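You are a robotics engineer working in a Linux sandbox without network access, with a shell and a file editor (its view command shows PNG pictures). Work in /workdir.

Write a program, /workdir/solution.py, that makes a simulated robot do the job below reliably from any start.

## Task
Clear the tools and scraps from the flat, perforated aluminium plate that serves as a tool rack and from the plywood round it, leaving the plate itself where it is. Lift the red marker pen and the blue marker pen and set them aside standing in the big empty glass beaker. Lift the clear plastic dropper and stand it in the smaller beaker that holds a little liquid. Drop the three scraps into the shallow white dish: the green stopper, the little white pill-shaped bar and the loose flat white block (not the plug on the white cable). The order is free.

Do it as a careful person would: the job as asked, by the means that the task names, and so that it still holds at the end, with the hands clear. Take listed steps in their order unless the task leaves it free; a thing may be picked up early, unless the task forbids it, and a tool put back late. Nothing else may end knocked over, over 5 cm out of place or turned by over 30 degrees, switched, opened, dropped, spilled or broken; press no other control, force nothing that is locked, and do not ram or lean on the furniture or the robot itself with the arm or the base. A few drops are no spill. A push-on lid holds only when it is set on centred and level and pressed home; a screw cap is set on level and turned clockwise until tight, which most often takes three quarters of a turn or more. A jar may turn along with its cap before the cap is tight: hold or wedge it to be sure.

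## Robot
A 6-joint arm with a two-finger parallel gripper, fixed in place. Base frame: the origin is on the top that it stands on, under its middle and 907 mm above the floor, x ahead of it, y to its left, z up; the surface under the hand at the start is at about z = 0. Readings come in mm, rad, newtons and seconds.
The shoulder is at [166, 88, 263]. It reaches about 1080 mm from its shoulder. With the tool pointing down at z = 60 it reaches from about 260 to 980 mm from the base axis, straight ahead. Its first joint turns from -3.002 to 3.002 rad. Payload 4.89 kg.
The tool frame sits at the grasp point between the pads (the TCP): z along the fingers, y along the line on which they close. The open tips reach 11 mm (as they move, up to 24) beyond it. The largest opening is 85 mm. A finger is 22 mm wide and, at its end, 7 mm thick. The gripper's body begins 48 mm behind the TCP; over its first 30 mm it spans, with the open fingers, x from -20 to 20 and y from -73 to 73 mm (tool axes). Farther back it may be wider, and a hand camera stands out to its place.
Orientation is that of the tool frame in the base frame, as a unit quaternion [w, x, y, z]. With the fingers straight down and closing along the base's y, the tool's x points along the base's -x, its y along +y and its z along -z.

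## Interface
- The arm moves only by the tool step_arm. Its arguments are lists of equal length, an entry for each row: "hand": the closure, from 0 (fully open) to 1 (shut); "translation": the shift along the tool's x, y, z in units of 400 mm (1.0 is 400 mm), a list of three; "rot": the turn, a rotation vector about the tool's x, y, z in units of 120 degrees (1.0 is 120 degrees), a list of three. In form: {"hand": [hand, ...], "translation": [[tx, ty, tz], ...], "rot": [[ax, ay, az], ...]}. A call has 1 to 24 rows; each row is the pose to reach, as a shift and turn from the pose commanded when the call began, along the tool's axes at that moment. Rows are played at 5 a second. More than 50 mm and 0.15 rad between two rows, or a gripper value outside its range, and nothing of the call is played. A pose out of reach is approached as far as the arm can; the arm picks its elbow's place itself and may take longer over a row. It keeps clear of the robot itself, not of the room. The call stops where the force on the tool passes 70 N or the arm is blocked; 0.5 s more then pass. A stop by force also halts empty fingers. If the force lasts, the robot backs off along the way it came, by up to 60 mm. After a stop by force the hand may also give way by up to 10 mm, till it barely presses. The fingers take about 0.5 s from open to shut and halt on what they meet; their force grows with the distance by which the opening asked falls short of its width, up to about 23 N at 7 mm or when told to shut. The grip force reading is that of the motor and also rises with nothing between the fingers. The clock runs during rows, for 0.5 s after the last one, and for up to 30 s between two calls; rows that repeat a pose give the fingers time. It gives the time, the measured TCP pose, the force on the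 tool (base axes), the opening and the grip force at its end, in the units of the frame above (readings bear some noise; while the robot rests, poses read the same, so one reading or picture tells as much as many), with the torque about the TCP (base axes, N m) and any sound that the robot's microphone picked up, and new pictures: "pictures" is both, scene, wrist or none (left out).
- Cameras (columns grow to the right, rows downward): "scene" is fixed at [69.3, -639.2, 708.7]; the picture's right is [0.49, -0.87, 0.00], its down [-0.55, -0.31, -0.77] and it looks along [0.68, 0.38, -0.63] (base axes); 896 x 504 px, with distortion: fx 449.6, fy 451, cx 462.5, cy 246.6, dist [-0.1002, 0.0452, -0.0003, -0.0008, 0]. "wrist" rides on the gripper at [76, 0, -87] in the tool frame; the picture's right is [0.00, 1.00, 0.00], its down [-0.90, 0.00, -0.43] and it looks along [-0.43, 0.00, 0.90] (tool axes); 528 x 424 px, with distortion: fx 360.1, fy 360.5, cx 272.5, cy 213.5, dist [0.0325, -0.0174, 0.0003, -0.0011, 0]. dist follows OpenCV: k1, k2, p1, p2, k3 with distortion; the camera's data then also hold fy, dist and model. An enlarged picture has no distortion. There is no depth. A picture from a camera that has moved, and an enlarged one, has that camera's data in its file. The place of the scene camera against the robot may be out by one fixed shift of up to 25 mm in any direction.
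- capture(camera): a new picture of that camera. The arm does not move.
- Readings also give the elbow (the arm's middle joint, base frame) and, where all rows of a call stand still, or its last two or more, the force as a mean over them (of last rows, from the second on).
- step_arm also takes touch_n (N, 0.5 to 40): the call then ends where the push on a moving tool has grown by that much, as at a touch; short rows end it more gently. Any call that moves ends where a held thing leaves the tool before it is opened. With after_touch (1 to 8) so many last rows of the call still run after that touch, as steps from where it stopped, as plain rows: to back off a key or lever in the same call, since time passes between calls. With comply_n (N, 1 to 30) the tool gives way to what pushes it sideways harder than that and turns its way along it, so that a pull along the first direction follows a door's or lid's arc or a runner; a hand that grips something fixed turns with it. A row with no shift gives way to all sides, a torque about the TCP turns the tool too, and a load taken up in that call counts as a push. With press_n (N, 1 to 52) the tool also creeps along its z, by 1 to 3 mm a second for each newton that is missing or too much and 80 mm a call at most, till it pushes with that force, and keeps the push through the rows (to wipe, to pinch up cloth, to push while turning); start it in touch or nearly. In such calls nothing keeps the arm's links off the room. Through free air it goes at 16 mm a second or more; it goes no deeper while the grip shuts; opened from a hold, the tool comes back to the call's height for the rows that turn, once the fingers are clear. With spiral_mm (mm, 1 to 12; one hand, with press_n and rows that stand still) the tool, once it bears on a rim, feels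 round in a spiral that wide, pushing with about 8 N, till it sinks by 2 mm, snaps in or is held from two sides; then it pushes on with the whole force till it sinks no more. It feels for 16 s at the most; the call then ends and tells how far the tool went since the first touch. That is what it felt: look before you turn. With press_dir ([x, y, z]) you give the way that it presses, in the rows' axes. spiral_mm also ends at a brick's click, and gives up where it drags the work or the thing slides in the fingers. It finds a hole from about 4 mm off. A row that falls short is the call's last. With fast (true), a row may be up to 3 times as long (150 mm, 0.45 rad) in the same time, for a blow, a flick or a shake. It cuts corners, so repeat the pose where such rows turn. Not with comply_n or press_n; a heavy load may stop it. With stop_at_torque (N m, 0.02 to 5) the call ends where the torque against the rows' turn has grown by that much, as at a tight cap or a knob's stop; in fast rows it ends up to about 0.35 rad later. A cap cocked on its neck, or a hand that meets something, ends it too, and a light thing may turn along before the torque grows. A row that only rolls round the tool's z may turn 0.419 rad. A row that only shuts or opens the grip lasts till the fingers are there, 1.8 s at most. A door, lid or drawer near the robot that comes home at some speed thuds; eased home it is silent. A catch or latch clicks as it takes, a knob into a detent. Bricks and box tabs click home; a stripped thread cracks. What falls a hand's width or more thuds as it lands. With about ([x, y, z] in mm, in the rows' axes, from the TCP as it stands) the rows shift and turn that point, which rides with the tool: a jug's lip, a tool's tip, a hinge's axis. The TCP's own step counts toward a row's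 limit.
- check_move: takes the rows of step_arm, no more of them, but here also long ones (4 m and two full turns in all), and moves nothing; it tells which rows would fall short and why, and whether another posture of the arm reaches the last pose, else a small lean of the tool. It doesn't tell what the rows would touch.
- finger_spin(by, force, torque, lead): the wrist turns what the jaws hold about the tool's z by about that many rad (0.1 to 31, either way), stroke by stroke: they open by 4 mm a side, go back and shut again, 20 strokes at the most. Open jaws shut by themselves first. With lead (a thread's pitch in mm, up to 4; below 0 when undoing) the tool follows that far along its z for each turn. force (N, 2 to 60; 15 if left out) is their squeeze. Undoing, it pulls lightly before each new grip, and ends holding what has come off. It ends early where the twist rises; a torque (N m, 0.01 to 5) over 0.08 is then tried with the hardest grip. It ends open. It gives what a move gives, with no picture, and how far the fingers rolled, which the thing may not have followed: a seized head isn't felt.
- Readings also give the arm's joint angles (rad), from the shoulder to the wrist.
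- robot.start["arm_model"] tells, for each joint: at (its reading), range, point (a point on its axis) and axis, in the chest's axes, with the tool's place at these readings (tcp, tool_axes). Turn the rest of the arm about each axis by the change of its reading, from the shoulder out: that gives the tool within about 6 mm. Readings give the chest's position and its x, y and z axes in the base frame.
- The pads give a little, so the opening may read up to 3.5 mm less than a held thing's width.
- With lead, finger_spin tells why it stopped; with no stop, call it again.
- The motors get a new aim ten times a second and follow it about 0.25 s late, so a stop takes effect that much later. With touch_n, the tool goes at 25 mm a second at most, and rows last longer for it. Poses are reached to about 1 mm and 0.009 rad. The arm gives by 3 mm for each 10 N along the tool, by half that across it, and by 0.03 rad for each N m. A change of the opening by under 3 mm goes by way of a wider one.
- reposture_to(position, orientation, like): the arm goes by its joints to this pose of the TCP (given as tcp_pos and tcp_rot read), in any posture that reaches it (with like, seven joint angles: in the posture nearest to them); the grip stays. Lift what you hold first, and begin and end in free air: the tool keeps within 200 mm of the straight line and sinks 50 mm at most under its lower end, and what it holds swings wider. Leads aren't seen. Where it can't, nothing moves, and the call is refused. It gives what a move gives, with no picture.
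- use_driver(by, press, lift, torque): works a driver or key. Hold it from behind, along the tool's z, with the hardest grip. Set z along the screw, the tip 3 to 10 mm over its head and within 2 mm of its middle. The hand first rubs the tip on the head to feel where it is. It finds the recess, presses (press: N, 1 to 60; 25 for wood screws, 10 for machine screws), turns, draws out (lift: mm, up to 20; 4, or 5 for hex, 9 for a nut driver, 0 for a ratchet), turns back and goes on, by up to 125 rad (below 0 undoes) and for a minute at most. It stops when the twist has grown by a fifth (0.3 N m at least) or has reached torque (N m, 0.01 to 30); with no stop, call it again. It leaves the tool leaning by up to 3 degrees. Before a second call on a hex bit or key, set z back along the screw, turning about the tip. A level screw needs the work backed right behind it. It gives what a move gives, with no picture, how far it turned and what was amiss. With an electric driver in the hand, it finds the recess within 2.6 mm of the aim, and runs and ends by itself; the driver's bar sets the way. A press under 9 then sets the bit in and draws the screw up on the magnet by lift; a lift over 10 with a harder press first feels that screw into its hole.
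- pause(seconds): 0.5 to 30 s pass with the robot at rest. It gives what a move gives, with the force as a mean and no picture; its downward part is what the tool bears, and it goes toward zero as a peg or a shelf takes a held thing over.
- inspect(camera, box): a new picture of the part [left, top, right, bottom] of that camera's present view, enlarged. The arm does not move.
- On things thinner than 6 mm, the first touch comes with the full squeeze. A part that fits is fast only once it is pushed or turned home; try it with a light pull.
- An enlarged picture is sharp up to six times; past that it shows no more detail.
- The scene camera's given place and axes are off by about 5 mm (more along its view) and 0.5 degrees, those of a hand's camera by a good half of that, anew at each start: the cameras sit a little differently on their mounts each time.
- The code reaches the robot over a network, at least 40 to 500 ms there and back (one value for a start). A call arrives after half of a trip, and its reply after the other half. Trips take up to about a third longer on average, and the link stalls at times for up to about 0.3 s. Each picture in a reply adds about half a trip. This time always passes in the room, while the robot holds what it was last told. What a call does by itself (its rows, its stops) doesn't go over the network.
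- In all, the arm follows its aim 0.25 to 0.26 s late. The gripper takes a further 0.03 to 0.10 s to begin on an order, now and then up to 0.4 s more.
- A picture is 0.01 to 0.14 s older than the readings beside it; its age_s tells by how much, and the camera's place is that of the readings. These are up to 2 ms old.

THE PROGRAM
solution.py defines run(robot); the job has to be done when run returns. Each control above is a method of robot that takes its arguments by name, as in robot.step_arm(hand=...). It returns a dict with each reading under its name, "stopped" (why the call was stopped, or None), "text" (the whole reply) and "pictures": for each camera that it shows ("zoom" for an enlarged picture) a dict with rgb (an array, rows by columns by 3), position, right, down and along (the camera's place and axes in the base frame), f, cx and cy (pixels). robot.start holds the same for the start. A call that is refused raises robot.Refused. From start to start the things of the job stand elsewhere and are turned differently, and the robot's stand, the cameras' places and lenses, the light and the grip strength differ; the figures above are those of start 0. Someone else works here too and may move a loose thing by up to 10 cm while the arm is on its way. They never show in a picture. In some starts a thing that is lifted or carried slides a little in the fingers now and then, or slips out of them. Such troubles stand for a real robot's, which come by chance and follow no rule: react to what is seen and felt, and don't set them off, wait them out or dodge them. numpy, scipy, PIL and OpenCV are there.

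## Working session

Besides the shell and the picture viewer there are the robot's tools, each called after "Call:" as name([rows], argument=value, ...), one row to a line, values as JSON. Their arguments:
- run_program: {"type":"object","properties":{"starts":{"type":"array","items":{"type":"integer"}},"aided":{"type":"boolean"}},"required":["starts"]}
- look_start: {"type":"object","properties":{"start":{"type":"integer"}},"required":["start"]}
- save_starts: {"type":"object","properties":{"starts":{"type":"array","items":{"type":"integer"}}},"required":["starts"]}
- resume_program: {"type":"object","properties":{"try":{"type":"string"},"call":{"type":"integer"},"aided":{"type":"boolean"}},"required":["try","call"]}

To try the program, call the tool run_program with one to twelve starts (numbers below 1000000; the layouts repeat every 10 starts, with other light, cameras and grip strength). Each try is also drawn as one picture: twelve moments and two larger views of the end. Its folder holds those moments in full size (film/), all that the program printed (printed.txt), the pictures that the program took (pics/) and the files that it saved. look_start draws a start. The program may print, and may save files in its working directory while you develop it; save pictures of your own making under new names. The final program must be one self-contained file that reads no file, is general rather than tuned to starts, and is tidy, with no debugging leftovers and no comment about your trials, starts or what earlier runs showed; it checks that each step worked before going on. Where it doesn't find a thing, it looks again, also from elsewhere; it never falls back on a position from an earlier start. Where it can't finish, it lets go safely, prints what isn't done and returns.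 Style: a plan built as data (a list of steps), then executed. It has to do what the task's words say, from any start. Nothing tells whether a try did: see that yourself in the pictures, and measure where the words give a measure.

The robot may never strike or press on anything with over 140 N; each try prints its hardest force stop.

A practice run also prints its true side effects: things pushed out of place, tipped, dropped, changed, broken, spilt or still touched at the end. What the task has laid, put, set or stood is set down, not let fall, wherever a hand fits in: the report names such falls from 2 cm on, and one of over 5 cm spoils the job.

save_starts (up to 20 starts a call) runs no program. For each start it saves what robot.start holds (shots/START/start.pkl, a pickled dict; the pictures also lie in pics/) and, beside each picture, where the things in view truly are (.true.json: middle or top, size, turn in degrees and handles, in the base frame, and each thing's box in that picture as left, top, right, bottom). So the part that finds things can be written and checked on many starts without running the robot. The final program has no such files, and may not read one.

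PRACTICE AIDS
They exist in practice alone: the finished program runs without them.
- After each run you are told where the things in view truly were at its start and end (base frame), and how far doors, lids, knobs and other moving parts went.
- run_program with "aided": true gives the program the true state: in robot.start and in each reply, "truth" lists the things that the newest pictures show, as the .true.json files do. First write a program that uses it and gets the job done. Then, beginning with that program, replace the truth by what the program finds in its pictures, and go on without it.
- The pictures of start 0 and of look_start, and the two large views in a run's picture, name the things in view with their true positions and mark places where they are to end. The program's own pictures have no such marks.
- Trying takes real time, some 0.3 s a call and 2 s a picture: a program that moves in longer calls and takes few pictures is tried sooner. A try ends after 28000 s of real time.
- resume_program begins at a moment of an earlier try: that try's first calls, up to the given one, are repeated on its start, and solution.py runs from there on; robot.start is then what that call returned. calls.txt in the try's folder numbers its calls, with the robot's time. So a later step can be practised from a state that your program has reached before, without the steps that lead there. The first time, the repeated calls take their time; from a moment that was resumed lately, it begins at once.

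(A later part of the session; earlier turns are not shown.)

View /tmp/m.png

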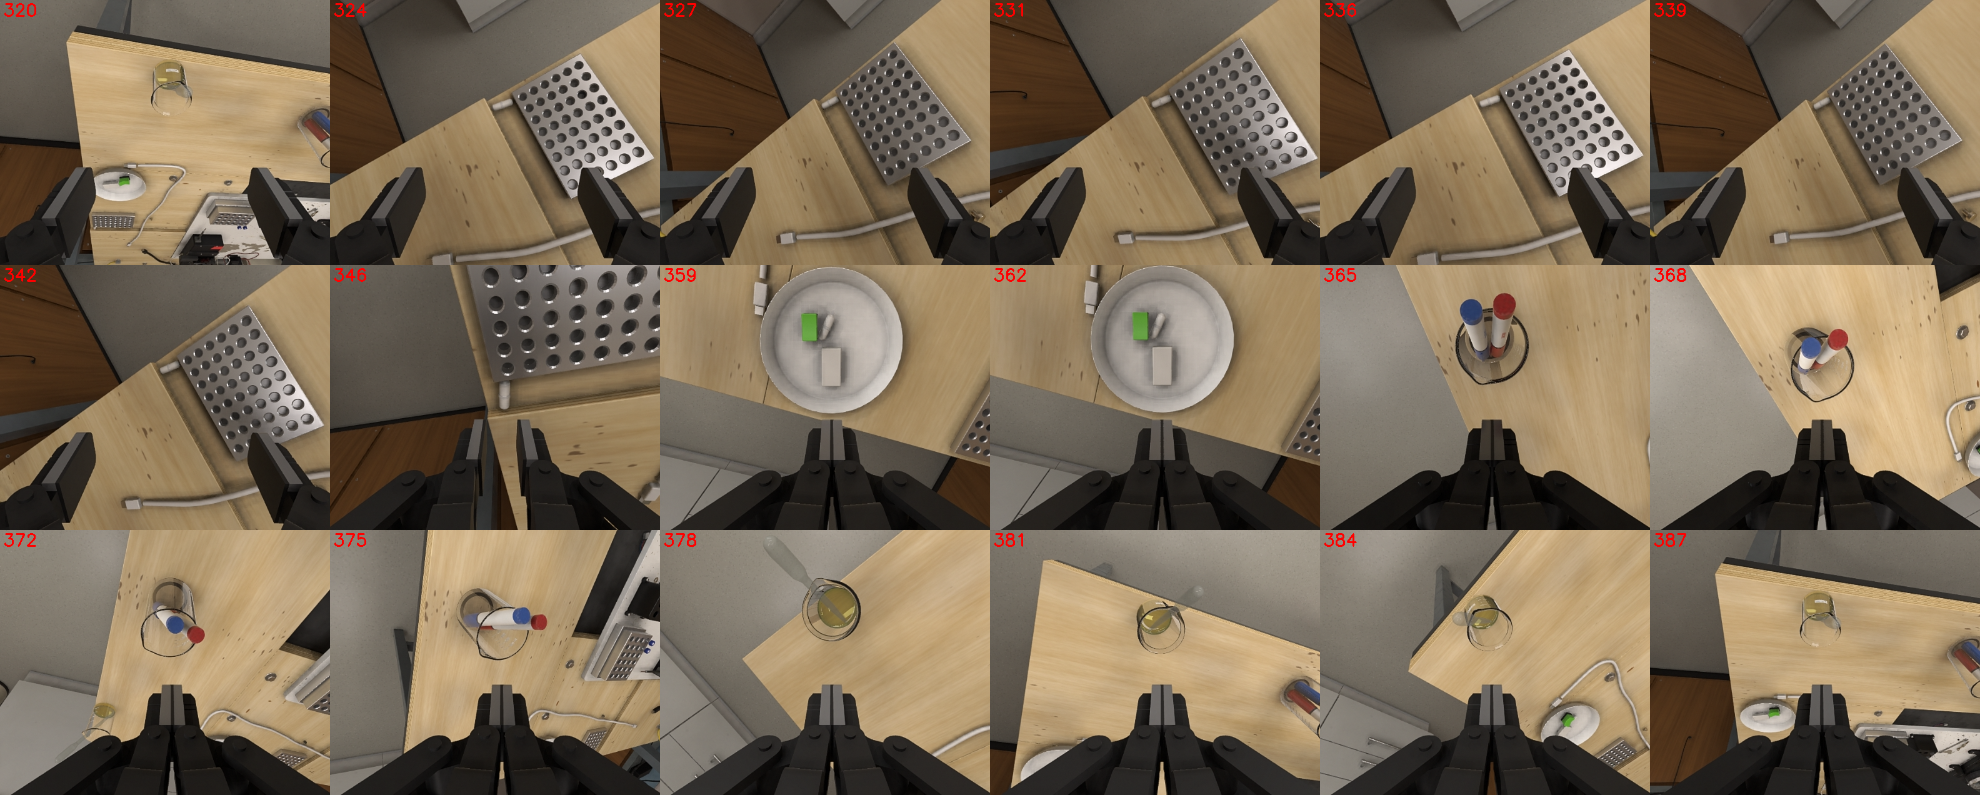

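Call:
run_program(starts=[105,106,107,108,109])

```text
start 105: the program ran to its end; ended at 631 s after 350 calls; force stops 0; side effects: none; picture: runs/016_start105/film.png
truly, at the start (base frame, mm): marker pen middle [788.0, -84.0, 20.0], turned 61.0 degrees; lab beaker middle [442.0, -264.0, 48.0], turned -127.0 degrees; marker pen middle [887.0, -242.0, 21.0], turned 48.0 degrees; dropper middle [776.0, -174.0, 7.0], turned 45.0 degrees; small beaker middle [411.0, -494.0, 37.0], turned 173.0 degrees; green tube stopper middle [798.0, -247.0, 10.0], turned -40.0 degrees; weighing boat middle [716.0, -358.0, 10.0], turned 45.0 degrees; white ptfe spacer middle [637.0, -166.0, 4.0], turned -31.0 degrees; large stir bar middle [840.0, -184.0, 16.0], turned 144.0 degrees; aluminum vial block middle [516.0, -61.0, 33.0], turned -45.0 degrees; vial cap middle [517.0, -22.0, 65.0], turned -45.0 degrees; vial cap middle [504.0, -10.0, 65.0], turned -45.0 degrees; white data connector middle [623.0, -392.0, 4.0], turned -40.0 degrees; sample vial middle [517.0, -22.0, 49.0], turned -45.0 degrees; sample vial middle [504.0, -10.0, 49.0], turned -45.0 degrees; open vial middle [406.0, 32.0, 58.0], turned -45.0 degrees
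truly, at the end (base frame, mm): marker pen middle [444.0, -281.0, 70.0], turned 59.0 degrees; lab beaker middle [442.0, -264.0, 48.0], turned -127.0 degrees; marker pen middle [425.0, -257.0, 71.0], turned -52.0 degrees; dropper middle [398.0, -507.0, 72.0], turned 32.0 degrees; small beaker middle [411.0, -494.0, 37.0], turned 173.0 degrees; green tube stopper middle [691.0, -367.0, 14.0], turned 64.0 degrees; weighing boat middle [716.0, -358.0, 10.0], turned 45.0 degrees; white ptfe spacer middle [733.0, -366.0, 8.0], turned -26.0 degrees; large stir bar middle [708.0, -332.0, 8.0], turned 154.0 degrees; white data connector middle [623.0, -392.0, 4.0], turned -40.0 degrees
All things are in their places.

start 106: the program ran to its end; ended at 459 s after 338 calls; force stops 0; side effects: none; picture: runs/016_start106/film.png
truly, at the start (base frame, mm): marker pen middle [705.0, -124.0, 9.0], turned -120.0 degrees; lab beaker middle [229.0, -326.0, 48.0], turned -4.0 degrees; marker pen middle [879.0, -306.0, 21.0], turned 45.0 degrees; dropper middle [672.0, -214.0, 7.0], turned -43.0 degrees; small beaker middle [484.0, -628.0, 37.0], turned 175.0 degrees; green tube stopper middle [863.0, -240.0, 22.0], turned -45.0 degrees; weighing boat middle [693.0, -424.0, 10.0], turned -45.0 degrees; white ptfe spacer middle [643.0, -241.0, 4.0], turned -38.0 degrees; large stir bar middle [854.0, -369.0, 4.0], turned 92.0 degrees
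truly, at the end (base frame, mm): marker pen middle [225.0, -310.0, 70.0], turned 171.0 degrees; lab beaker middle [229.0, -326.0, 48.0], turned -4.0 degrees; marker pen middle [222.0, -329.0, 67.0], turned -12.0 degrees; dropper middle [471.0, -641.0, 72.0], turned 49.0 degrees; small beaker middle [484.0, -628.0, 37.0], turned 175.0 degrees; green tube stopper middle [668.0, -430.0, 14.0], turned -121.0 degrees; weighing boat middle [693.0, -424.0, 10.0], turned -45.0 degrees; white ptfe spacer middle [710.0, -434.0, 8.0], turned -32.0 degrees; large stir bar middle [687.0, -399.0, 8.0], turned 146.0 degrees; white data connector middle [623.0, -463.0, 4.0], turned -40.0 degrees
All things are in their places.

start 107: the program ran to its end; ended at 549 s after 315 calls; force stops 0; side effects: none; picture: runs/016_start107/film.png
truly, at the start (base frame, mm): marker pen middle [589.0, -227.0, 9.0], turned -13.0 degrees; lab beaker middle [308.0, -339.0, 48.0], turned -177.0 degrees; marker pen middle [839.0, -331.0, 15.0], turned -114.0 degrees; dropper middle [731.0, -132.0, 3.0], turned 71.0 degrees; small beaker middle [522.0, -380.0, 37.0], turned 22.0 degrees; green tube stopper middle [871.0, -230.0, 22.0], turned 168.0 degrees; weighing boat middle [728.0, -389.0, 10.0], turned -45.0 degrees; white ptfe spacer middle [790.0, -123.0, 4.0], turned -121.0 degrees; large stir bar middle [818.0, -254.0, 4.0], turned -145.0 degrees; vial cap middle [539.0, -45.0, 65.0], turned -45.0 degrees; vial cap middle [552.0, -58.0, 65.0], turned -45.0 degrees; open vial middle [442.0, -3.0, 58.0], turned -45.0 degrees; open vial middle [461.0, 16.0, 58.0], turned -45.0 degrees; sample vial middle [539.0, -45.0, 49.0], turned -45.0 degrees; sample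 vial middle [552.0, -58.0, 49.0], turned -45.0 degrees; aluminum vial block middle [552.0, -96.0, 33.0], turned -45.0 degrees
truly, at the end (base frame, mm): marker pen middle [309.0, -329.0, 68.0], turned -60.0 degrees; lab beaker middle [307.0, -339.0, 48.0], turned -177.0 degrees; marker pen middle [289.0, -344.0, 71.0], turned -31.0 degrees; dropper middle [509.0, -397.0, 70.0], turned 51.0 degrees; small beaker middle [522.0, -380.0, 37.0], turned 22.0 degrees; green tube stopper middle [702.0, -397.0, 14.0], turned -118.0 degrees; weighing boat middle [729.0, -389.0, 10.0], turned -45.0 degrees; white ptfe spacer middle [746.0, -397.0, 8.0], turned -28.0 degrees; large stir bar middle [722.0, -363.0, 8.0], turned 152.0 degrees; white data connector middle [659.0, -427.0, 4.0], turned -40.0 degrees; white data cable middle [731.0, -237.0, 6.0]; aluminum vial block middle [552.0, -96.0, 33.0], turned -45.0 degrees; vial cap middle [552.0, -58.0, 65.0], turned -45.0 degrees
All things are in their places.

start 108: the program ran to its end; ended at 547 s after 352 calls; force stops 0; side effects: none; picture: runs/016_start108/film.png
truly, at the start (base frame, mm): marker pen middle [679.0, -99.0, 9.0], turned -150.0 degrees; lab beaker middle [548.0, -569.0, 48.0], turned -130.0 degrees; marker pen middle [844.0, -271.0, 21.0], turned 45.0 degrees; dropper middle [574.0, -159.0, 12.0], turned -173.0 degrees; small beaker middle [286.0, -383.0, 37.0], turned 23.0 degrees; green tube stopper middle [827.0, -205.0, 22.0], turned -45.0 degrees; weighing boat middle [658.0, -389.0, 10.0], turned -45.0 degrees; white ptfe spacer middle [692.0, -280.0, 4.0], turned 2.0 degrees; large stir bar middle [750.0, -315.0, 4.0], turned 58.0 degrees; white data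 connector middle [588.0, -427.0, 4.0], turned -40.0 degrees; white data cable middle [661.0, -237.0, 6.0]; aluminum vial block middle [481.0, -96.0, 33.0], turned -45.0 degrees
truly, at the end (base frame, mm): marker pen middle [548.0, -589.0, 71.0], turned 35.0 degrees; lab beaker middle [548.0, -569.0, 48.0], turned -130.0 degrees; marker pen middle [537.0, -575.0, 69.0], turned 42.0 degrees; dropper middle [267.0, -390.0, 71.0], turned 13.0 degrees; small beaker middle [286.0, -383.0, 37.0], turned 23.0 degrees; green tube stopper middle [632.0, -397.0, 14.0], turned -120.0 degrees; weighing boat middle [657.0, -389.0, 10.0], turned -45.0 degrees; white ptfe spacer middle [673.0, -399.0, 8.0], turned -31.0 degrees; large stir bar middle [650.0, -363.0, 8.0], turned 150.0 degrees
All things are in their places.

start 109: the program ran to its end; ended at 486 s after 339 calls; force stops 0; side effects: none; picture: runs/016_start109/film.png
truly, at the start (base frame, mm): marker pen middle [715.0, -207.0, 13.0], turned 106.0 degrees; lab beaker middle [357.0, -418.0, 48.0], turned -145.0 degrees; marker pen middle [816.0, -373.0, 16.0], turned -145.0 degrees; dropper middle [636.0, -357.0, 5.0], turned 17.0 degrees; small beaker middle [477.0, -533.0, 37.0], turned 42.0 degrees; green tube stopper middle [896.0, -243.0, 10.0], turned -41.0 degrees; weighing boat middle [693.0, -425.0, 10.0], turned -45.0 degrees; white ptfe spacer middle [768.0, -336.0, 4.0], turned -91.0 degrees; large stir bar middle [789.0, -295.0, 4.0], turned -124.0 degrees; open vial middle [426.0, -19.0, 58.0], turned -45.0 degrees; open vial middle [407.0, -38.0, 58.0], turned -45.0 degrees; vial cap middle [504.0, -80.0, 65.0], turned -45.0 degrees; vial cap middle [517.0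, -93.0, 65.0], turned -45.0 degrees; sample vial middle [504.0, -80.0, 49.0], turned -45.0 degrees; sample vial middle [517.0, -93.0, 49.0], turned -45.0 degrees; washer middle [410.0, -8.0, 14.0], turned -47.0 degrees
truly, at the end (base frame, mm): marker pen middle [367.0, -427.0, 69.0], turned 104.0 degrees; lab beaker middle [357.0, -418.0, 48.0], turned -145.0 degrees; marker pen middle [341.0, -429.0, 71.0], turned 47.0 degrees; dropper middle [463.0, -547.0, 71.0], turned 54.0 degrees; small beaker middle [477.0, -533.0, 37.0], turned 42.0 degrees; green tube stopper middle [667.0, -431.0, 14.0], turned -122.0 degrees; weighing boat middle [693.0, -425.0, 10.0], turned -45.0 degrees; white ptfe spacer middle [710.0, -436.0, 8.0], turned -31.0 degrees; large stir bar middle [688.0, -400.0, 8.0], turned 150.0 degrees; white data connector middle [623.0, -462.0, 4.0], turned -40.0 degrees
All things are in their places.
```

```bash
cd /workdir/runs; cat 015_start101/pics/$(ls 015_start101/pics | grep json | sed -n 15p); echo; python - <<'EOF'
import glob,re,cv2,numpy as np,json
for d in sorted(glob.glob('01[56]_start*')):
    L=[l.split() for l in open(d+'/calls.txt') if l[0].isdigit()]
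    s=''.join({'step_arm':'S','check_move':'k','capture':'C'}.get(l[3],'?') for l in L)
    print(d,len(s)); print('  ',s.replace('kSC','o'))
EOF
grep -l "slipped" */notes.txt | while read f; do echo $f; grep -B4 "slipped" $f | cut -c1-170; done | tail -120
```

```text
{"position": [781.6, -276.4, 163.0], "right": [0.9089, 0.4162, 0.0258], "down": [0.3645, -0.8231, 0.4355], "along": [0.2026, -0.3865, -0.8998], "f": 360.1, "cx": 272.5, "cy": 213.5, "fy": 360.5, "dist": [0.0325, -0.0174, 0.0003, -0.0011, 0], "model": "radial", "age_s": 0.12}
015_start100 354
   ookSSCkSSCoooooSoooSoSSSSSSkSSCSSSSSSoSoooSoSSSSSSoSSSSSSoSoooSSoooSkSSCSSSSSSokSoookSoooSSSSSSSooooSoooSoSSSSSSokSoooSSSokSoooSSSSSSSSooooSoooSoSSSSSSokSoooSSSSSSSooooSoooSoSSSSSSSoSSSSSSoooooooooo
015_start101 384
   ookSSCkSSCoooooSoooSoSSSSSSoSSSSSSoSoooSoSSSSSSSoSSSSSSoSoooSkSSCSSSSSSSkSSSoooSkSSCSSSSSSokSoookSoooSSSSSSSooooSoooSSoooSoSSSSSSSokSoooSSSSSSSoooooSoooooooooSoSSSSSSSoSSSSSSoSoooSoSSSSSSokSoooSSSSSSSSooooooooooooo
015_start102 348
   ookSSCkSSCoooooSoooSkSSCSSSSSSoSSSSSSoSoooSoSSSSSSSoSSSSSSoSoooSSoooSoSSSSSSokSoooSSSSSSSooooSoooSoSSSSSSokSoooSSSokSoooSSSSSSSSooooSoooSoSSSSSSSokSoooSSSSSSSooooSoooSSoooSoSSSSSSkSSoooooooooo
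015_start103 330
   ookSSCkSSCoooooSoooSoSSSSSSSoSSSSSSoSoooSoSSSSSSSkSSCSSSSSSoSoooSoSSSSSSSoSSSSSSoSoooSoSSSSSSokSoooSSSSSSSooooSoooSkSSCSSSSSSSokSoookSoooSSSSSSSSooooSoooSoSSSSSSSokSoooSSSSSSSooooooooooooo
015_start104 317
   ookSSCkSSCoooooSoooSoSSSSSSoSSSSSSoSoooSoSSSSSSSoSSSSSSoSoooSoSSSSSSSoSSSSSSoSoooSkSSCSSSSSSokSoooSSSSSSSooooSoooSoSSSSSSSokSoooSSSSSSSSooooSoooSoSSSSSSSokSoooSSSSSSSooooooooooooo
016_start105 350
   ookSSCkSSCoooooSoooSkSSCSSoooSoSSSSSSSoSSSSSSoSoooSoSSSSSSSoSSSSSSoSoooSkSSCSSSSSSokSoooSSSSSSSooooSoooSoSSSSSSokSoooSSSokSoooSSSSSSSSooooSoooSoSSSSSSSokSoooSSSSSSSooooSoooSkSSCSSSSSSoSSSSSSoooooooooo
016_start106 338
   ookSSCkSSCoooooSoooSkSSCSSSSSSoSSSSSSoSoooSoSSSSSSSoSSSSSSoSoooSoSSSSSSoSSSSSoSoooSkSSCSSSSSSkSSCkSoookSoookSoooSSSSSSSooooSoooSoSSSSSSokSoooSSSSSSSSooooSoooSoSSSSSSSokSoooSSSSSSSooooooooooooo
016_start107 315
   ookSSCkSSCoooooSoooSoSSSSSSoSSSSSSoSoooSoSSSSSSSoSSSSSSoSoooSkSSCSSSSSSoSSSSSSoSoooSoSSSSSSokSoooSSSSSSSooooSoooSoSSSSSSokSoooSSSSSSSSooooSoooSoSSSSSSSokSoooSSSSSSSooooooooooooo
016_start108 352
   ookSSCkSSCoooooSoooSkSSCSSSSSSoSSSSSSoSoooSoSSSSSSoSSSSSSoSoooSoSSSSSSSoSSSSSSoSoooSkSSCSSSSSSokSoookSoooSSSSSSSooooSoooSkSSCSSSSSSokSSoookSoooSSSSSSSSooooSoooSkSSCSSSSSSSokSoookSoooSSSSSSSooooooooooooo
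016_start109 339
   ookSSCkSSCoooooSoooSkSSCSSSSSSSoSSSSSSoSoooSoSSSSSSoSSSSSSoSoooSkSSCSSSSSSSoSSSSSSoSoooSoSSSSSSokSoooSSSSSSSooooSoooSoSSSSSSokSoooSSSSSSSSooooSoooSoSSSSSSSSSoooSoSSSSSSSokSoooSSSSSSSooooooooooooo
009_start17/notes.txt
[148 277s] hover blue pen [0.6 0.1 0.2] 0.83 of 0.9 gap 29.5
[150 283s] lowered -4.3 False [0.5, 0.0, 0.8] 29.5
[151 285s] shut 16.6 31.3 [0.6, 0.8, -1.0] tipz 12.6
[153 289s]   STOPPED stopped in row 9: the held thing left the tool; the commanded pose is now the measured one
[153 289s] SETBACK blue pen it slipped out of the fingers
009_start22/notes.txt
[285 448s] hover bar [-1.4 -0.5  0.7] 0.99 of 0.95 gap 17.8
[287 453s] lowered 0.8 True [0.0, -0.3, 0.3] 17.8
[289 455s] shut 7.8 29.7 [0.7, 0.6, -0.8] tipz 3.6
[293 462s]   STOPPED stopped in row 10: the held thing left the tool; the commanded pose is now the measured one
[293 462s] SETBACK bar it slipped out of the fingers
011_start32/notes.txt
[44 100s] hover bar [-0.7 -0.4  0.1] 0.98 of 0.95 gap 22.0
[47 107s] lowered 1.5 [-0.9, -0.5, 0.6] 22.0
[49 111s] shut 8.4 31.1 [1.1, -0.5, 0.9] tipz 1.8
[53 116s]   STOPPED stopped in row 3: the held thing left the tool; the commanded pose is now the measured one
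[53 116s] SETBACK bar it slipped out of the fingers
013_start11/notes.txt
[71 150s] grasp blue pen [ 866.4 -356.7   44.1] [ 0.34  0.92 -0.17] [-0.05 -0.16 -0.99] gap 29.7 sink 4.8 enough -1.2 cost 0.8 (30, 54, 16.6, False, -1, 0.0, 0.28)
[75 161s] hover blue pen [0.8 0.3 0.2] 0.78 of 0.89 gap 29.5
[78 169s] lowered, no touch
[79 171s] shut 16.8 26.3 [0.3, -0.2, 0.1] tipz 11.3
[85 181s] SETBACK blue pen it slipped out of the fingers
013_start13/notes.txt
[72 151s] grasp blue pen [ 765.2 -327.1   32. ] [-0.7   0.66 -0.28] [ 0.2  -0.19 -0.96] gap 29.6 sink 4.8 enough -1.2 cost 0.0 (30, 54, 16.6, False, -1, 0.0, 0.28)
[76 163s] hover blue pen [ 0.1 -0.  -0. ] 0.89 of 0.88 gap 29.2
[79 170s] lowered, no touch
[80 172s] shut 16.6 37.2 [-0.2, -0.3, 0.7] tipz 0.7
[86 182s] SETBACK blue pen it slipped out of the fingers
013_start15/notes.txt
[72 131s] grasp blue pen [ 846.4 -282.6   43.8] [-0.65 -0.71 -0.28] [ 0.19  0.2  -0.96] gap 29.7 sink 4.7 enough -1.3 cost 0.3 (30, 54, 16.6, False, -1, 0.0, 0.28)
[77 145s] hover blue pen [ 0.5 -1.5 -0.1] 0.88 of 0.88 gap 29.9
[80 151s] lowered, no touch
[81 153s] shut 17.0 23.4 [-0.1, 0.1, 0.3] tipz 12.9
[87 162s] SETBACK blue pen it slipped out of the fingers
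013_start16/notes.txt
[50 100s] grasp blue pen [ 836.8 -345.3   44. ] [-0.69 -0.67 -0.27] [ 0.2   0.19 -0.96] gap 29.7 sink 4.7 enough -1.3 cost 0.4 (30, 54, 16.6, False, -1, 0.0, 0.28)
[55 114s] hover blue pen [-0.2 -0.9  0.1] 0.89 of 0.88 gap 30.0
[58 121s] lowered, no touch
[59 123s] shut 16.7 24.7 [-0.9, -0.7, 0.2] tipz 12.9
[65 132s] SETBACK blue pen it slipped out of the fingers
013_start18/notes.txt
[72 127s] grasp blue pen [ 802.3 -310.2   44.3] [-0.68 -0.68 -0.27] [ 0.19  0.19 -0.96] gap 29.6 sink 4.8 enough -1.2 cost 0.0 (30, 54, 16.6, False, -1, 0.0, 0.28)
[77 141s] hover blue pen [-0.5 -1.1  0.2] 0.88 of 0.85 gap 30.2
[80 147s] lowered, no touch
[81 149s] shut 16.9 21.1 [0.7, -0.9, -0.3] tipz 12.5
[87 158s] SETBACK blue pen it slipped out of the fingers
013_start19/notes.txt
[50 94s] grasp blue pen [ 859.8 -343.    44.4] [ 0.81  0.56 -0.17] [-0.13 -0.11 -0.99] gap 29.7 sink 4.8 enough -1.2 cost 1.2 (30, 54, 16.6, False, -1, 0.0, 0.28)
[54 103s] hover blue pen [ 1.  -0.2 -0.1] 0.79 of 0.9 gap 29.9
[57 110s] lowered, no touch
[58 111s] shut 16.8 20.1 [-0.9, 0.1, 0.3] tipz 13.6
[64 120s] SETBACK blue pen it slipped out of the fingers
014_start30/notes.txt
[75 172s] hover block [ 0.4 -0.4  0. ] 0.99 of 0.95 gap 33.0
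[78 180s] lowered, no touch
[79 188s] shut 20.0 29.8 [-0.5, 1.2, 5.6] tipz -0.3
[83 194s]   STOPPED stopped in row 8: the held thing left the tool; the commanded pose is now the measured one
[83 194s] SETBACK block it slipped out of the fingers
```

```bash
cd /workdir/runs; python - <<'EOF'
import glob,cv2,numpy as np
def caps(d):
    L=[l.split() for l in open(d+'/calls.txt') if l[0].isdigit()]
    c=[(int(l[0]),float(l[1])) for l in L if l[3]=='capture']
    fs=sorted(glob.glob(d+'/pics/*_wrist.png'))
    return L,c,fs[-len(c):]
rows=[]
for d,rng in (('015_start101',[(85,104)]),('016_start109',[(255,290)]),('016_start105',[(35,48)])):
    L,c,fs=caps(d)
    print(d,len(c),len(fs))
    for a,b in rng:
        print(' '.join(f"{l[0]}:{l[3][0:2]}@{l[1]}" for l in L[a-1:b+8]))
    print([ (n,f[-13:-10]) for (n,t),f in zip(c,fs)])
EOF
```

```text
015_start101 89 89
85:ca@180.9 86:st@183.6 87:st@186.1 88:st@187.4 89:st@189.1 90:st@191.8 91:st@193.4 92:ch@193.9 93:st@195.3 94:ca@195.7 95:st@197.4 96:ch@197.9 97:st@201.1 98:ca@201.5 99:ch@202.2 100:st@205.1 101:ca@205.5 102:ch@206.2 103:st@209.7 104:ca@210.1 105:st@218.3 106:ch@218.7 107:st@224.4 108:st@226.0 109:ca@226.4 110:st@227.9 111:st@230.4 112:st@233.8
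[(3, '003'), (6, '007'), (10, '012'), (14, '017'), (17, '021'), (20, '024'), (23, '028'), (26, '032'), (29, '035'), (33, '040'), (36, '044'), (39, '048'), (43, '053'), (52, '065'), (61, '076'), (65, '080'), (68, '084'), (71, '087'), (75, '092'), (85, '104'), (94, '114'), (98, '118'), (101, '122'), (104, '125'), (109, '131'), (123, '147'), (126, '150'), (129, '154'), (134, '160'), (143, '170'), (148, '175'), (151, '179'), (154, '182'), (159, '187'), (162, '190'), (165, '193'), (175, '204'), (178, '208'), (181, '211'), (184, '214'), (188, '218'), (191, '221'), (194, '225'), (199, '230'), (202, '233'), (205, '236'), (209, '241'), (219, '252'), (224, '257'), (227, '260'), (230, '263'), (240, '274'), (243, '277'), (246, '280'), (249, '283'), (252, '287'), (256, '291'), (259, '294'), (262, '297'), (265, '300'), (268, '303'), (271, '307'), (274, '310'), (277, '313'), (280, '316'), (284, '320'), (294, '331'), (303, '341'), (307, '345'), (310, '348'), (313, '351'), (317, '355'), (326, '365'), (331, '370'), (334, '373'), (337, '376'), (348, '388'), (351, '391'), (354, '394'), (357, '398'), (360, '401'), (363, '404'), (366, '407'), (369, '410'), (372, '413'), (375, '416'), (378, '419'), (381, '423'), (384, '426')]
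016_start109 76 76
255:st@391.3 256:st@392.9 257:st@395.9 258:st@397.0 259:st@398.6 260:ch@398.8 261:st@402.4 262:ca@402.4 263:ch@402.6 264:st@404.6 265:ca@404.7 266:ch@404.9 267:st@406.5 268:ca@406.6 269:st@410.3 270:ch@410.4 271:st@413.1 272:ca@413.2 273:st@414.3 274:st@416.5 275:st@418.7 276:st@419.7 277:st@421.7 278:st@423.2 279:st@425.2 280:ch@425.3 281:st@428.1 282:ca@428.2 283:ch@429.0 284:st@431.4 285:ch@431.5 286:st@433.1 287:ca@433.2 288:ch@433.4 289:st@435.4 290:ca@435.5 291:ch@435.7 292:st@437.1 293:ca@437.2 294:st@441.9 295:st@445.0 296:st@445.9 297:st@447.5 298:st@449.5
[(3, '003'), (6, '007'), (10, '012'), (14, '017'), (17, '021'), (20, '024'), (23, '028'), (26, '031'), (29, '035'), (33, '040'), (36, '044'), (39, '047'), (44, '054'), (54, '066'), (63, '077'), (67, '082'), (70, '085'), (73, '088'), (77, '093'), (86, '104'), (95, '114'), (99, '118'), (102, '122'), (105, '125'), (110, '131'), (120, '143'), (129, '153'), (133, '158'), (136, '161'), (139, '164'), (143, '169'), (152, '179'), (157, '184'), (160, '187'), (163, '191'), (173, '202'), (176, '205'), (179, '208'), (182, '211'), (186, '215'), (189, '219'), (192, '222'), (196, '226'), (205, '236'), (210, '241'), (213, '244'), (216, '247'), (227, '259'), (230, '262'), (233, '265'), (236, '269'), (240, '273'), (243, '276'), (246, '279'), (250, '283'), (262, '296'), (265, '299'), (268, '302'), (272, '307'), (282, '317'), (287, '323'), (290, '326'), (293, '329'), (303, '339'), (306, '343'), (309, '346'), (312, '349'), (315, '352'), (318, '355'), (321, '358'), (324, '361'), (327, '364'), (330, '367'), (333, '370'), (336, '374'), (339, '377')]
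016_start105 80 80
35:st@89.6 36:ca@90.0 37:ch@90.7 38:st@94.2 39:ca@94.6 40:st@101.5 41:ch@101.9 42:st@107.7 43:st@109.2 44:ca@109.6 45:st@111.5 46:st@113.2 47:ch@113.7 48:st@115.8 49:ca@116.2 50:ch@116.8 51:st@119.0 52:ca@119.4 53:ch@120.1 54:st@122.2 55:ca@122.6 56:st@130.4
[(3, '003'), (6, '007'), (10, '012'), (14, '017'), (17, '021'), (20, '024'), (23, '028'), (26, '032'), (29, '035'), (33, '040'), (36, '044'), (39, '048'), (44, '055'), (49, '061'), (52, '064'), (55, '068'), (59, '073'), (69, '085'), (78, '096'), (82, '100'), (85, '104'), (88, '107'), (92, '112'), (102, '124'), (111, '134'), (115, '139'), (118, '142'), (121, '145'), (126, '151'), (135, '161'), (140, '167'), (143, '170'), (146, '173'), (156, '184'), (159, '187'), (162, '191'), (165, '194'), (169, '198'), (172, '201'), (175, '205'), (179, '209'), (188, '219'), (193, '224'), (196, '228'), (199, '231'), (205, '237'), (210, '243'), (213, '246'), (216, '249'), (227, '261'), (230, '264'), (233, '267'), (236, '271'), (240, '275'), (243, '278'), (246, '281'), (250, '286'), (260, '296'), (265, '302'), (268, '305'), (271, '308'), (281, '318'), (284, '322'), (287, '325'), (290, '328'), (294, '332'), (297, '335'), (300, '338'), (305, '344'), (314, '353'), (323, '363'), (326, '366'), (329, '369'), (332, '372'), (335, '375'), (338, '378'), (341, '382'), (344, '385'), (347, '388'), (350, '391')]
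```

```bash
cd /workdir/runs; sed -n 108,122p 015_start101/calls.txt | tr '\n' ' '; echo; sed -n 248,262p 016_start109/calls.txt | tr '\n' ' '; python - <<'EOF'
import cv2,numpy as np
S=[('015_start101',['125','131','291','320']),('016_start109',['279','283','296','307']),('016_start105',['048','055','332','344'])]
rows=[]
for d,ns in S:
    r=[]
    for n in ns:
        im=cv2.imread(f'{d}/pics/{n}_wrist.png'); cv2.putText(im,d[-3:]+' '+n,(5,25),0,0.9,(0,0,255),2); r.append(cv2.resize(im,(480,385)))
    rows.append(np.hstack(r))
cv2.imwrite('/tmp/m.png',np.vstack(rows))
EOF
```

```text
108 226.0 s step_arm 109 226.4 s capture 110 227.9 s step_arm 111 230.4 s step_arm 112 233.8 s step_arm 113 235.1 s step_arm 114 237.2 s step_arm 115 239.8 s step_arm 116 242.3 s step_arm 117 242.7 s check_move 118 244.9 s step_arm 119 246.4 s step_arm 120 248.3 s step_arm 121 248.8 s check_move 122 252.3 s step_arm 
248 380.2 s check_move 249 383.0 s step_arm 250 383.1 s capture 251 384.2 s step_arm 252 386.4 s step_arm 253 388.5 s step_arm 254 389.5 s step_arm 255 391.3 s step_arm 256 392.9 s step_arm 257 395.9 s step_arm 258 397.0 s step_arm 259 398.6 s step_arm 260 398.8 s check_move 261 402.4 s step_arm 262 402.4 s capture 
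```

View /tmp/m.png

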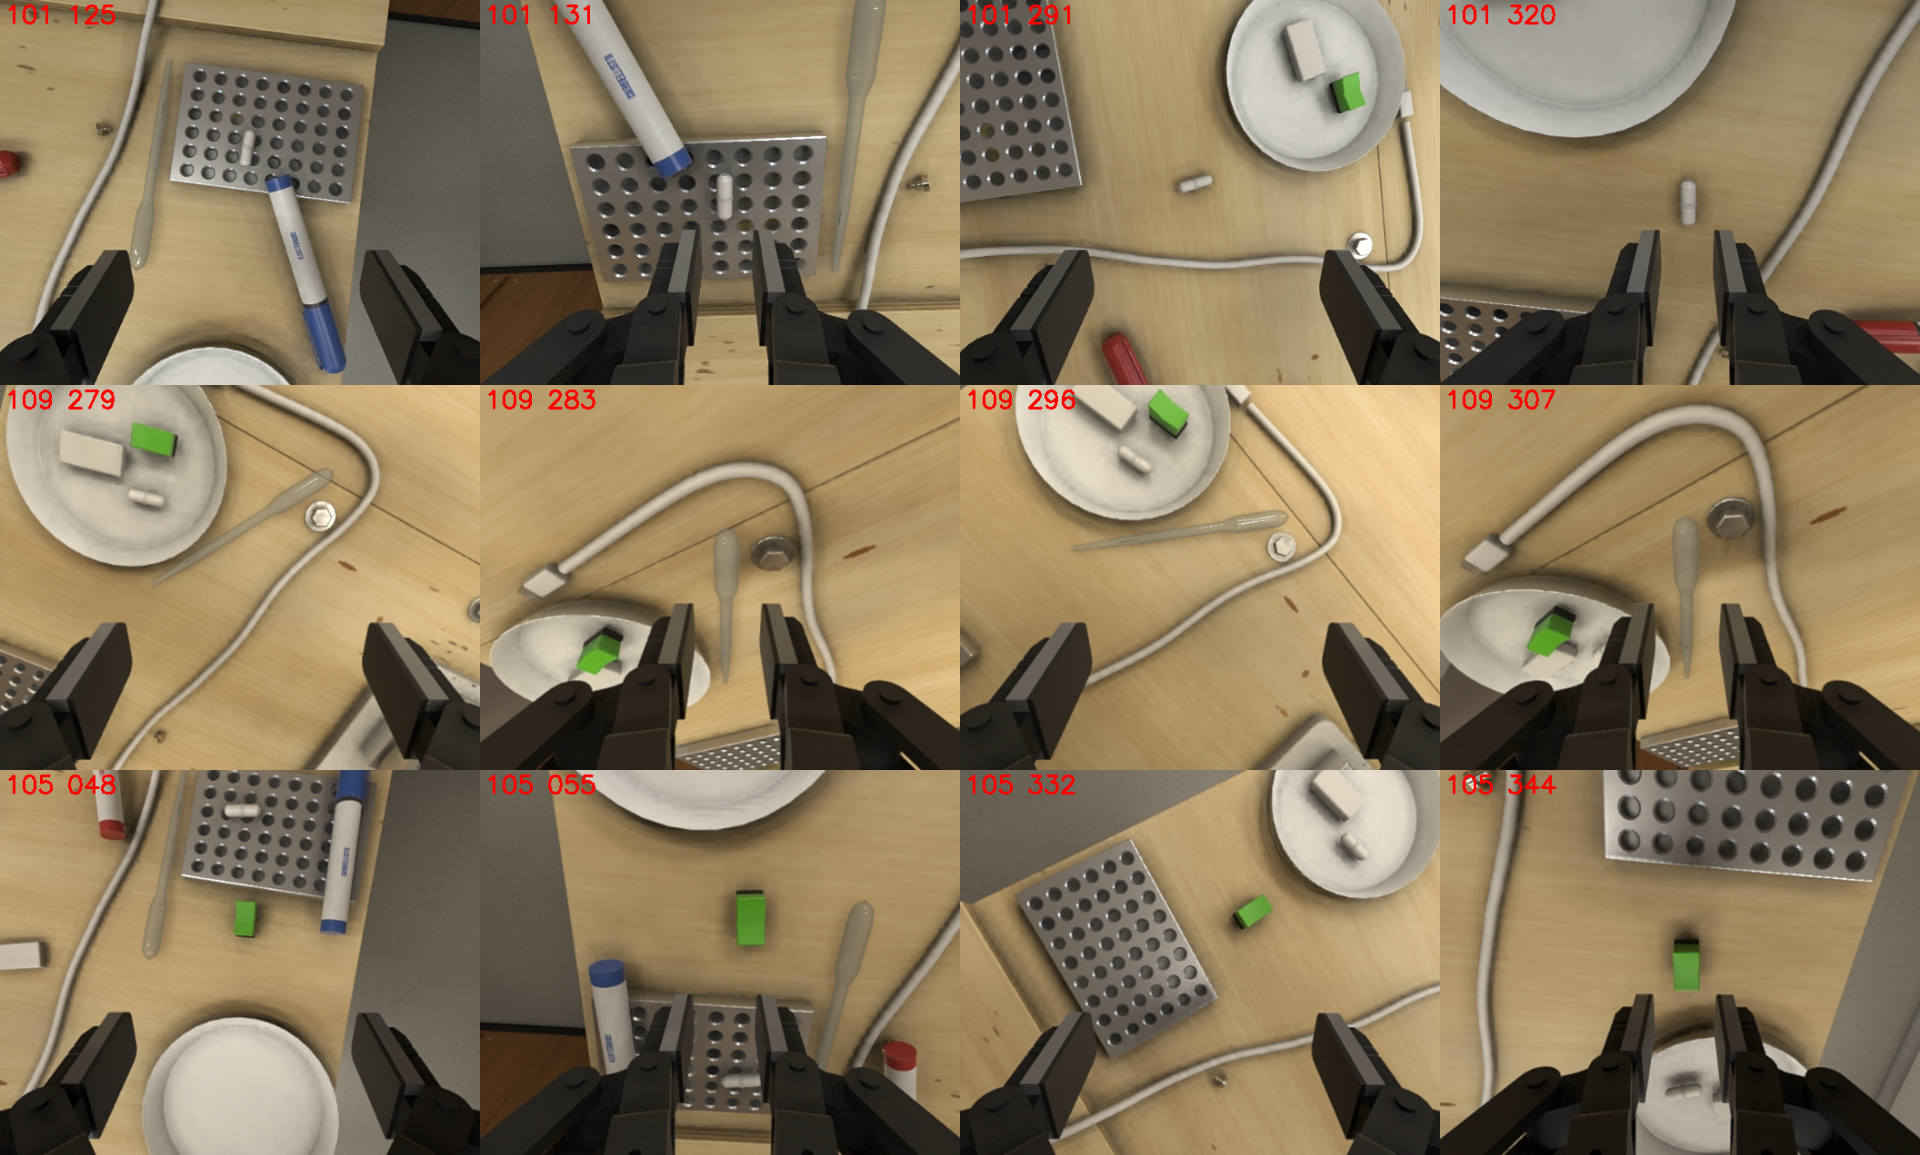

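Call:
run_program(starts=[5310,5311,5312,5313,5314])

```text
start 5310: the program ran to its end; ended at 689 s after 401 calls; force stops 0; side effects: none; picture: runs/017_start5310/film.png
truly, at the start (base frame, mm): marker pen middle [639.0, -148.0, 19.0], turned 134.0 degrees; lab beaker middle [571.0, -551.0, 48.0], turned -144.0 degrees; marker pen middle [879.0, -304.0, 21.0], turned 42.0 degrees; dropper middle [737.0, -240.0, 9.0], turned 119.0 degrees; small beaker middle [532.0, -457.0, 37.0], turned -46.0 degrees; green tube stopper middle [747.0, -115.0, 10.0], turned -91.0 degrees; weighing boat middle [693.0, -424.0, 10.0], turned -45.0 degrees; white ptfe spacer middle [517.0, -285.0, 4.0], turned 36.0 degrees; large stir bar middle [853.0, -301.0, 16.0], turned -165.0 degrees; vial cap middle [517.0, -93.0, 65.0], turned -45.0 degrees; vial cap middle [504.0, -80.0, 65.0], turned -45.0 degrees; sample vial middle [517.0, -93.0, 49.0], turned -45.0 degrees; aluminum vial block middle [516.0, -131.0, 33.0], turned -45.0 degrees; sample vial middle [504.0, -80.0, 49.0], turned -45.0 degrees; white data cable middle [695.0, -271.0, 6.0]; screw middle [761.0, -203.0, 5.0], turned -25.0 degrees
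truly, at the end (base frame, mm): marker pen middle [572.0, -569.0, 71.0], turned 40.0 degrees; lab beaker middle [571.0, -551.0, 48.0], turned -144.0 degrees; marker pen middle [558.0, -555.0, 68.0], turned 58.0 degrees; dropper middle [518.0, -471.0, 71.0], turned 51.0 degrees; small beaker middle [532.0, -457.0, 37.0], turned -46.0 degrees; green tube stopper middle [667.0, -430.0, 14.0], turned -122.0 degrees; weighing boat middle [693.0, -424.0, 10.0], turned -45.0 degrees; white ptfe spacer middle [711.0, -435.0, 8.0], turned 148.0 degrees; large stir bar middle [687.0, -397.0, 8.0], turned 149.0 degrees; white data connector middle [623.0, -462.0, 4.0], turned -40.0 degrees; white data cable middle [695.0, -271.0, 6.0]
All things are in their places.

start 5311: the program ran to its end; ended at 513 s after 318 calls; force stops 0; side effects: none; picture: runs/017_start5311/film.png
truly, at the start (base frame, mm): marker pen middle [675.0, -193.0, 19.0], turned -28.0 degrees; lab beaker middle [338.0, -379.0, 48.0], turned -91.0 degrees; marker pen middle [848.0, -407.0, 15.0], turned -110.0 degrees; dropper middle [811.0, -281.0, 7.0], turned 45.0 degrees; small beaker middle [571.0, -623.0, 37.0], turned 144.0 degrees; green tube stopper middle [816.0, -344.0, 10.0], turned -156.0 degrees; weighing boat middle [728.0, -460.0, 10.0], turned -45.0 degrees; white ptfe spacer middle [669.0, -233.0, 4.0], turned -160.0 degrees; large stir bar middle [870.0, -316.0, 16.0], turned 42.0 degrees; vial cap middle [552.0, -129.0, 65.0], turned -45.0 degrees; vial cap middle [539.0, -116.0, 65.0], turned -45.0 degrees; sample vial middle [552.0, -129.0, 49.0], turned -45.0 degrees; open vial middle [461.0, -55.0, 58.0], turned -45.0 degrees; aluminum vial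 block middle [552.0, -167.0, 33.0], turned -45.0 degrees; open vial middle [442.0, -74.0, 58.0], turned -45.0 degrees; solvent vial middle [787.0, 114.0, 67.0], turned -45.0 degrees
truly, at the end (base frame, mm): marker pen middle [324.0, -376.0, 69.0], turned -131.0 degrees; lab beaker middle [338.0, -379.0, 48.0], turned -91.0 degrees; marker pen middle [336.0, -393.0, 69.0], turned 49.0 degrees; dropper middle [564.0, -640.0, 72.0], turned 65.0 degrees; small beaker middle [571.0, -623.0, 37.0], turned 144.0 degrees; green tube stopper middle [702.0, -466.0, 14.0], turned -122.0 degrees; weighing boat middle [728.0, -460.0, 10.0], turned -45.0 degrees; white ptfe spacer middle [745.0, -470.0, 8.0], turned 148.0 degrees; large stir bar middle [724.0, -434.0, 8.0], turned -33.0 degrees; white data connector middle [659.0, -498.0, 4.0], turned -40.0 degrees
All things are in their places.

start 5312: the program ran to its end; ended at 475 s after 337 calls; force stops 0; side effects: none; picture: runs/017_start5312/film.png
truly, at the start (base frame, mm): marker pen middle [848.0, -205.0, 21.0], turned 45.0 degrees; lab beaker middle [272.0, -318.0, 48.0], turned 92.0 degrees; marker pen middle [824.0, -336.0, 9.0], turned -102.0 degrees; dropper middle [811.0, -210.0, 7.0], turned 45.0 degrees; small beaker middle [450.0, -572.0, 37.0], turned -56.0 degrees; green tube stopper middle [887.0, -224.0, 22.0], turned -27.0 degrees; weighing boat middle [728.0, -389.0, 10.0], turned -45.0 degrees; white ptfe spacer middle [697.0, -198.0, 4.0], turned -122.0 degrees; large stir bar middle [971.0, -244.0, 4.0], turned -146.0 degrees
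truly, at the end (base frame, mm): marker pen middle [261.0, -310.0, 69.0], turned 11.0 degrees; lab beaker middle [272.0, -318.0, 48.0], turned 92.0 degrees; marker pen middle [263.0, -328.0, 70.0], turned 10.0 degrees; dropper middle [436.0, -582.0, 72.0], turned 33.0 degrees; small beaker middle [450.0, -572.0, 37.0], turned -56.0 degrees; green tube stopper middle [701.0, -398.0, 14.0], turned -118.0 degrees; weighing boat middle [728.0, -389.0, 10.0], turned -45.0 degrees; white ptfe spacer middle [744.0, -399.0, 8.0], turned 152.0 degrees; large stir bar middle [721.0, -365.0, 8.0], turned 152.0 degrees; white data connector middle [659.0, -427.0, 4.0], turned -40.0 degrees
All things are in their places.

start 5313: the program ran to its end; ended at 523 s after 318 calls; force stops 0; side effects: none; picture: runs/017_start5313/film.png
truly, at the start (base frame, mm): marker pen middle [651.0, -325.0, 9.0], turned -130.0 degrees; lab beaker middle [309.0, -321.0, 48.0], turned 144.0 degrees; marker pen middle [806.0, -366.0, 9.0], turned -43.0 degrees; dropper middle [776.0, -245.0, 7.0], turned 45.0 degrees; small beaker middle [439.0, -609.0, 37.0], turned -140.0 degrees; green tube stopper middle [816.0, -322.0, 10.0], turned -103.0 degrees; weighing boat middle [693.0, -424.0, 10.0], turned -45.0 degrees; white ptfe spacer middle [610.0, -264.0, 4.0], turned 179.0 degrees; large stir bar middle [865.0, -332.0, 16.0], turned 119.0 degrees
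truly, at the end (base frame, mm): marker pen middle [300.0, -332.0, 69.0], turned 16.0 degrees; lab beaker middle [308.0, -322.0, 48.0], turned 142.0 degrees; marker pen middle [296.0, -313.0, 69.0], turned 20.0 degrees; dropper middle [425.0, -621.0, 72.0], turned 37.0 degrees; small beaker middle [439.0, -609.0, 37.0], turned -140.0 degrees; green tube stopper middle [666.0, -430.0, 14.0], turned -121.0 degrees; weighing boat middle [692.0, -424.0, 10.0], turned -45.0 degrees; white ptfe spacer middle [707.0, -435.0, 8.0], turned -31.0 degrees; large stir bar middle [686.0, -400.0, 8.0], turned 149.0 degrees; white data connector middle [623.0, -463.0, 4.0], turned -40.0 degrees
All things are in their places.

start 5314: the program ran to its end; ended at 492 s after 337 calls; force stops 0; side effects: none; picture: runs/017_start5314/film.png
truly, at the start (base frame, mm): marker pen middle [822.0, -172.0, 18.0], turned -107.0 degrees; lab beaker middle [360.0, -380.0, 48.0], turned -17.0 degrees; marker pen middle [915.0, -341.0, 21.0], turned 45.0 degrees; dropper middle [682.0, -264.0, 7.0], turned -62.0 degrees; small beaker middle [393.0, -544.0, 37.0], turned -46.0 degrees; green tube stopper middle [837.0, -409.0, 10.0], turned -164.0 degrees; weighing boat middle [729.0, -459.0, 10.0], turned -45.0 degrees; white ptfe spacer middle [592.0, -337.0, 4.0], turned 145.0 degrees; large stir bar middle [811.0, -374.0, 4.0], turned 68.0 degrees; open vial middle [461.0, -55.0, 58.0], turned -45.0 degrees; open vial middle [442.0, -74.0, 58.0], turned -45.0 degrees; vial cap middle [539.0, -116.0, 65.0], turned -45.0 degrees; vial cap middle [552.0, -128.0, 65.0], turned -45.0 degrees; sample vial middle [539.0, -116.0, 49.0], turned -45.0 degrees; sample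 vial middle [552.0, -128.0, 49.0], turned -45.0 degrees; washer middle [445.0, -43.0, 14.0], turned -47.0 degrees
truly, at the end (base frame, mm): marker pen middle [351.0, -381.0, 70.0], turned 10.0 degrees; lab beaker middle [361.0, -382.0, 48.0], turned -20.0 degrees; marker pen middle [374.0, -398.0, 72.0], turned 151.0 degrees; dropper middle [378.0, -555.0, 72.0], turned 33.0 degrees; small beaker middle [393.0, -545.0, 37.0], turned -46.0 degrees; green tube stopper middle [701.0, -466.0, 14.0], turned -122.0 degrees; weighing boat middle [729.0, -459.0, 10.0], turned -45.0 degrees; white ptfe spacer middle [745.0, -470.0, 8.0], turned 148.0 degrees; large stir bar middle [722.0, -433.0, 8.0], turned 148.0 degrees; white data connector middle [659.0, -498.0, 4.0], turned -40.0 degrees
All things are in their places.
```

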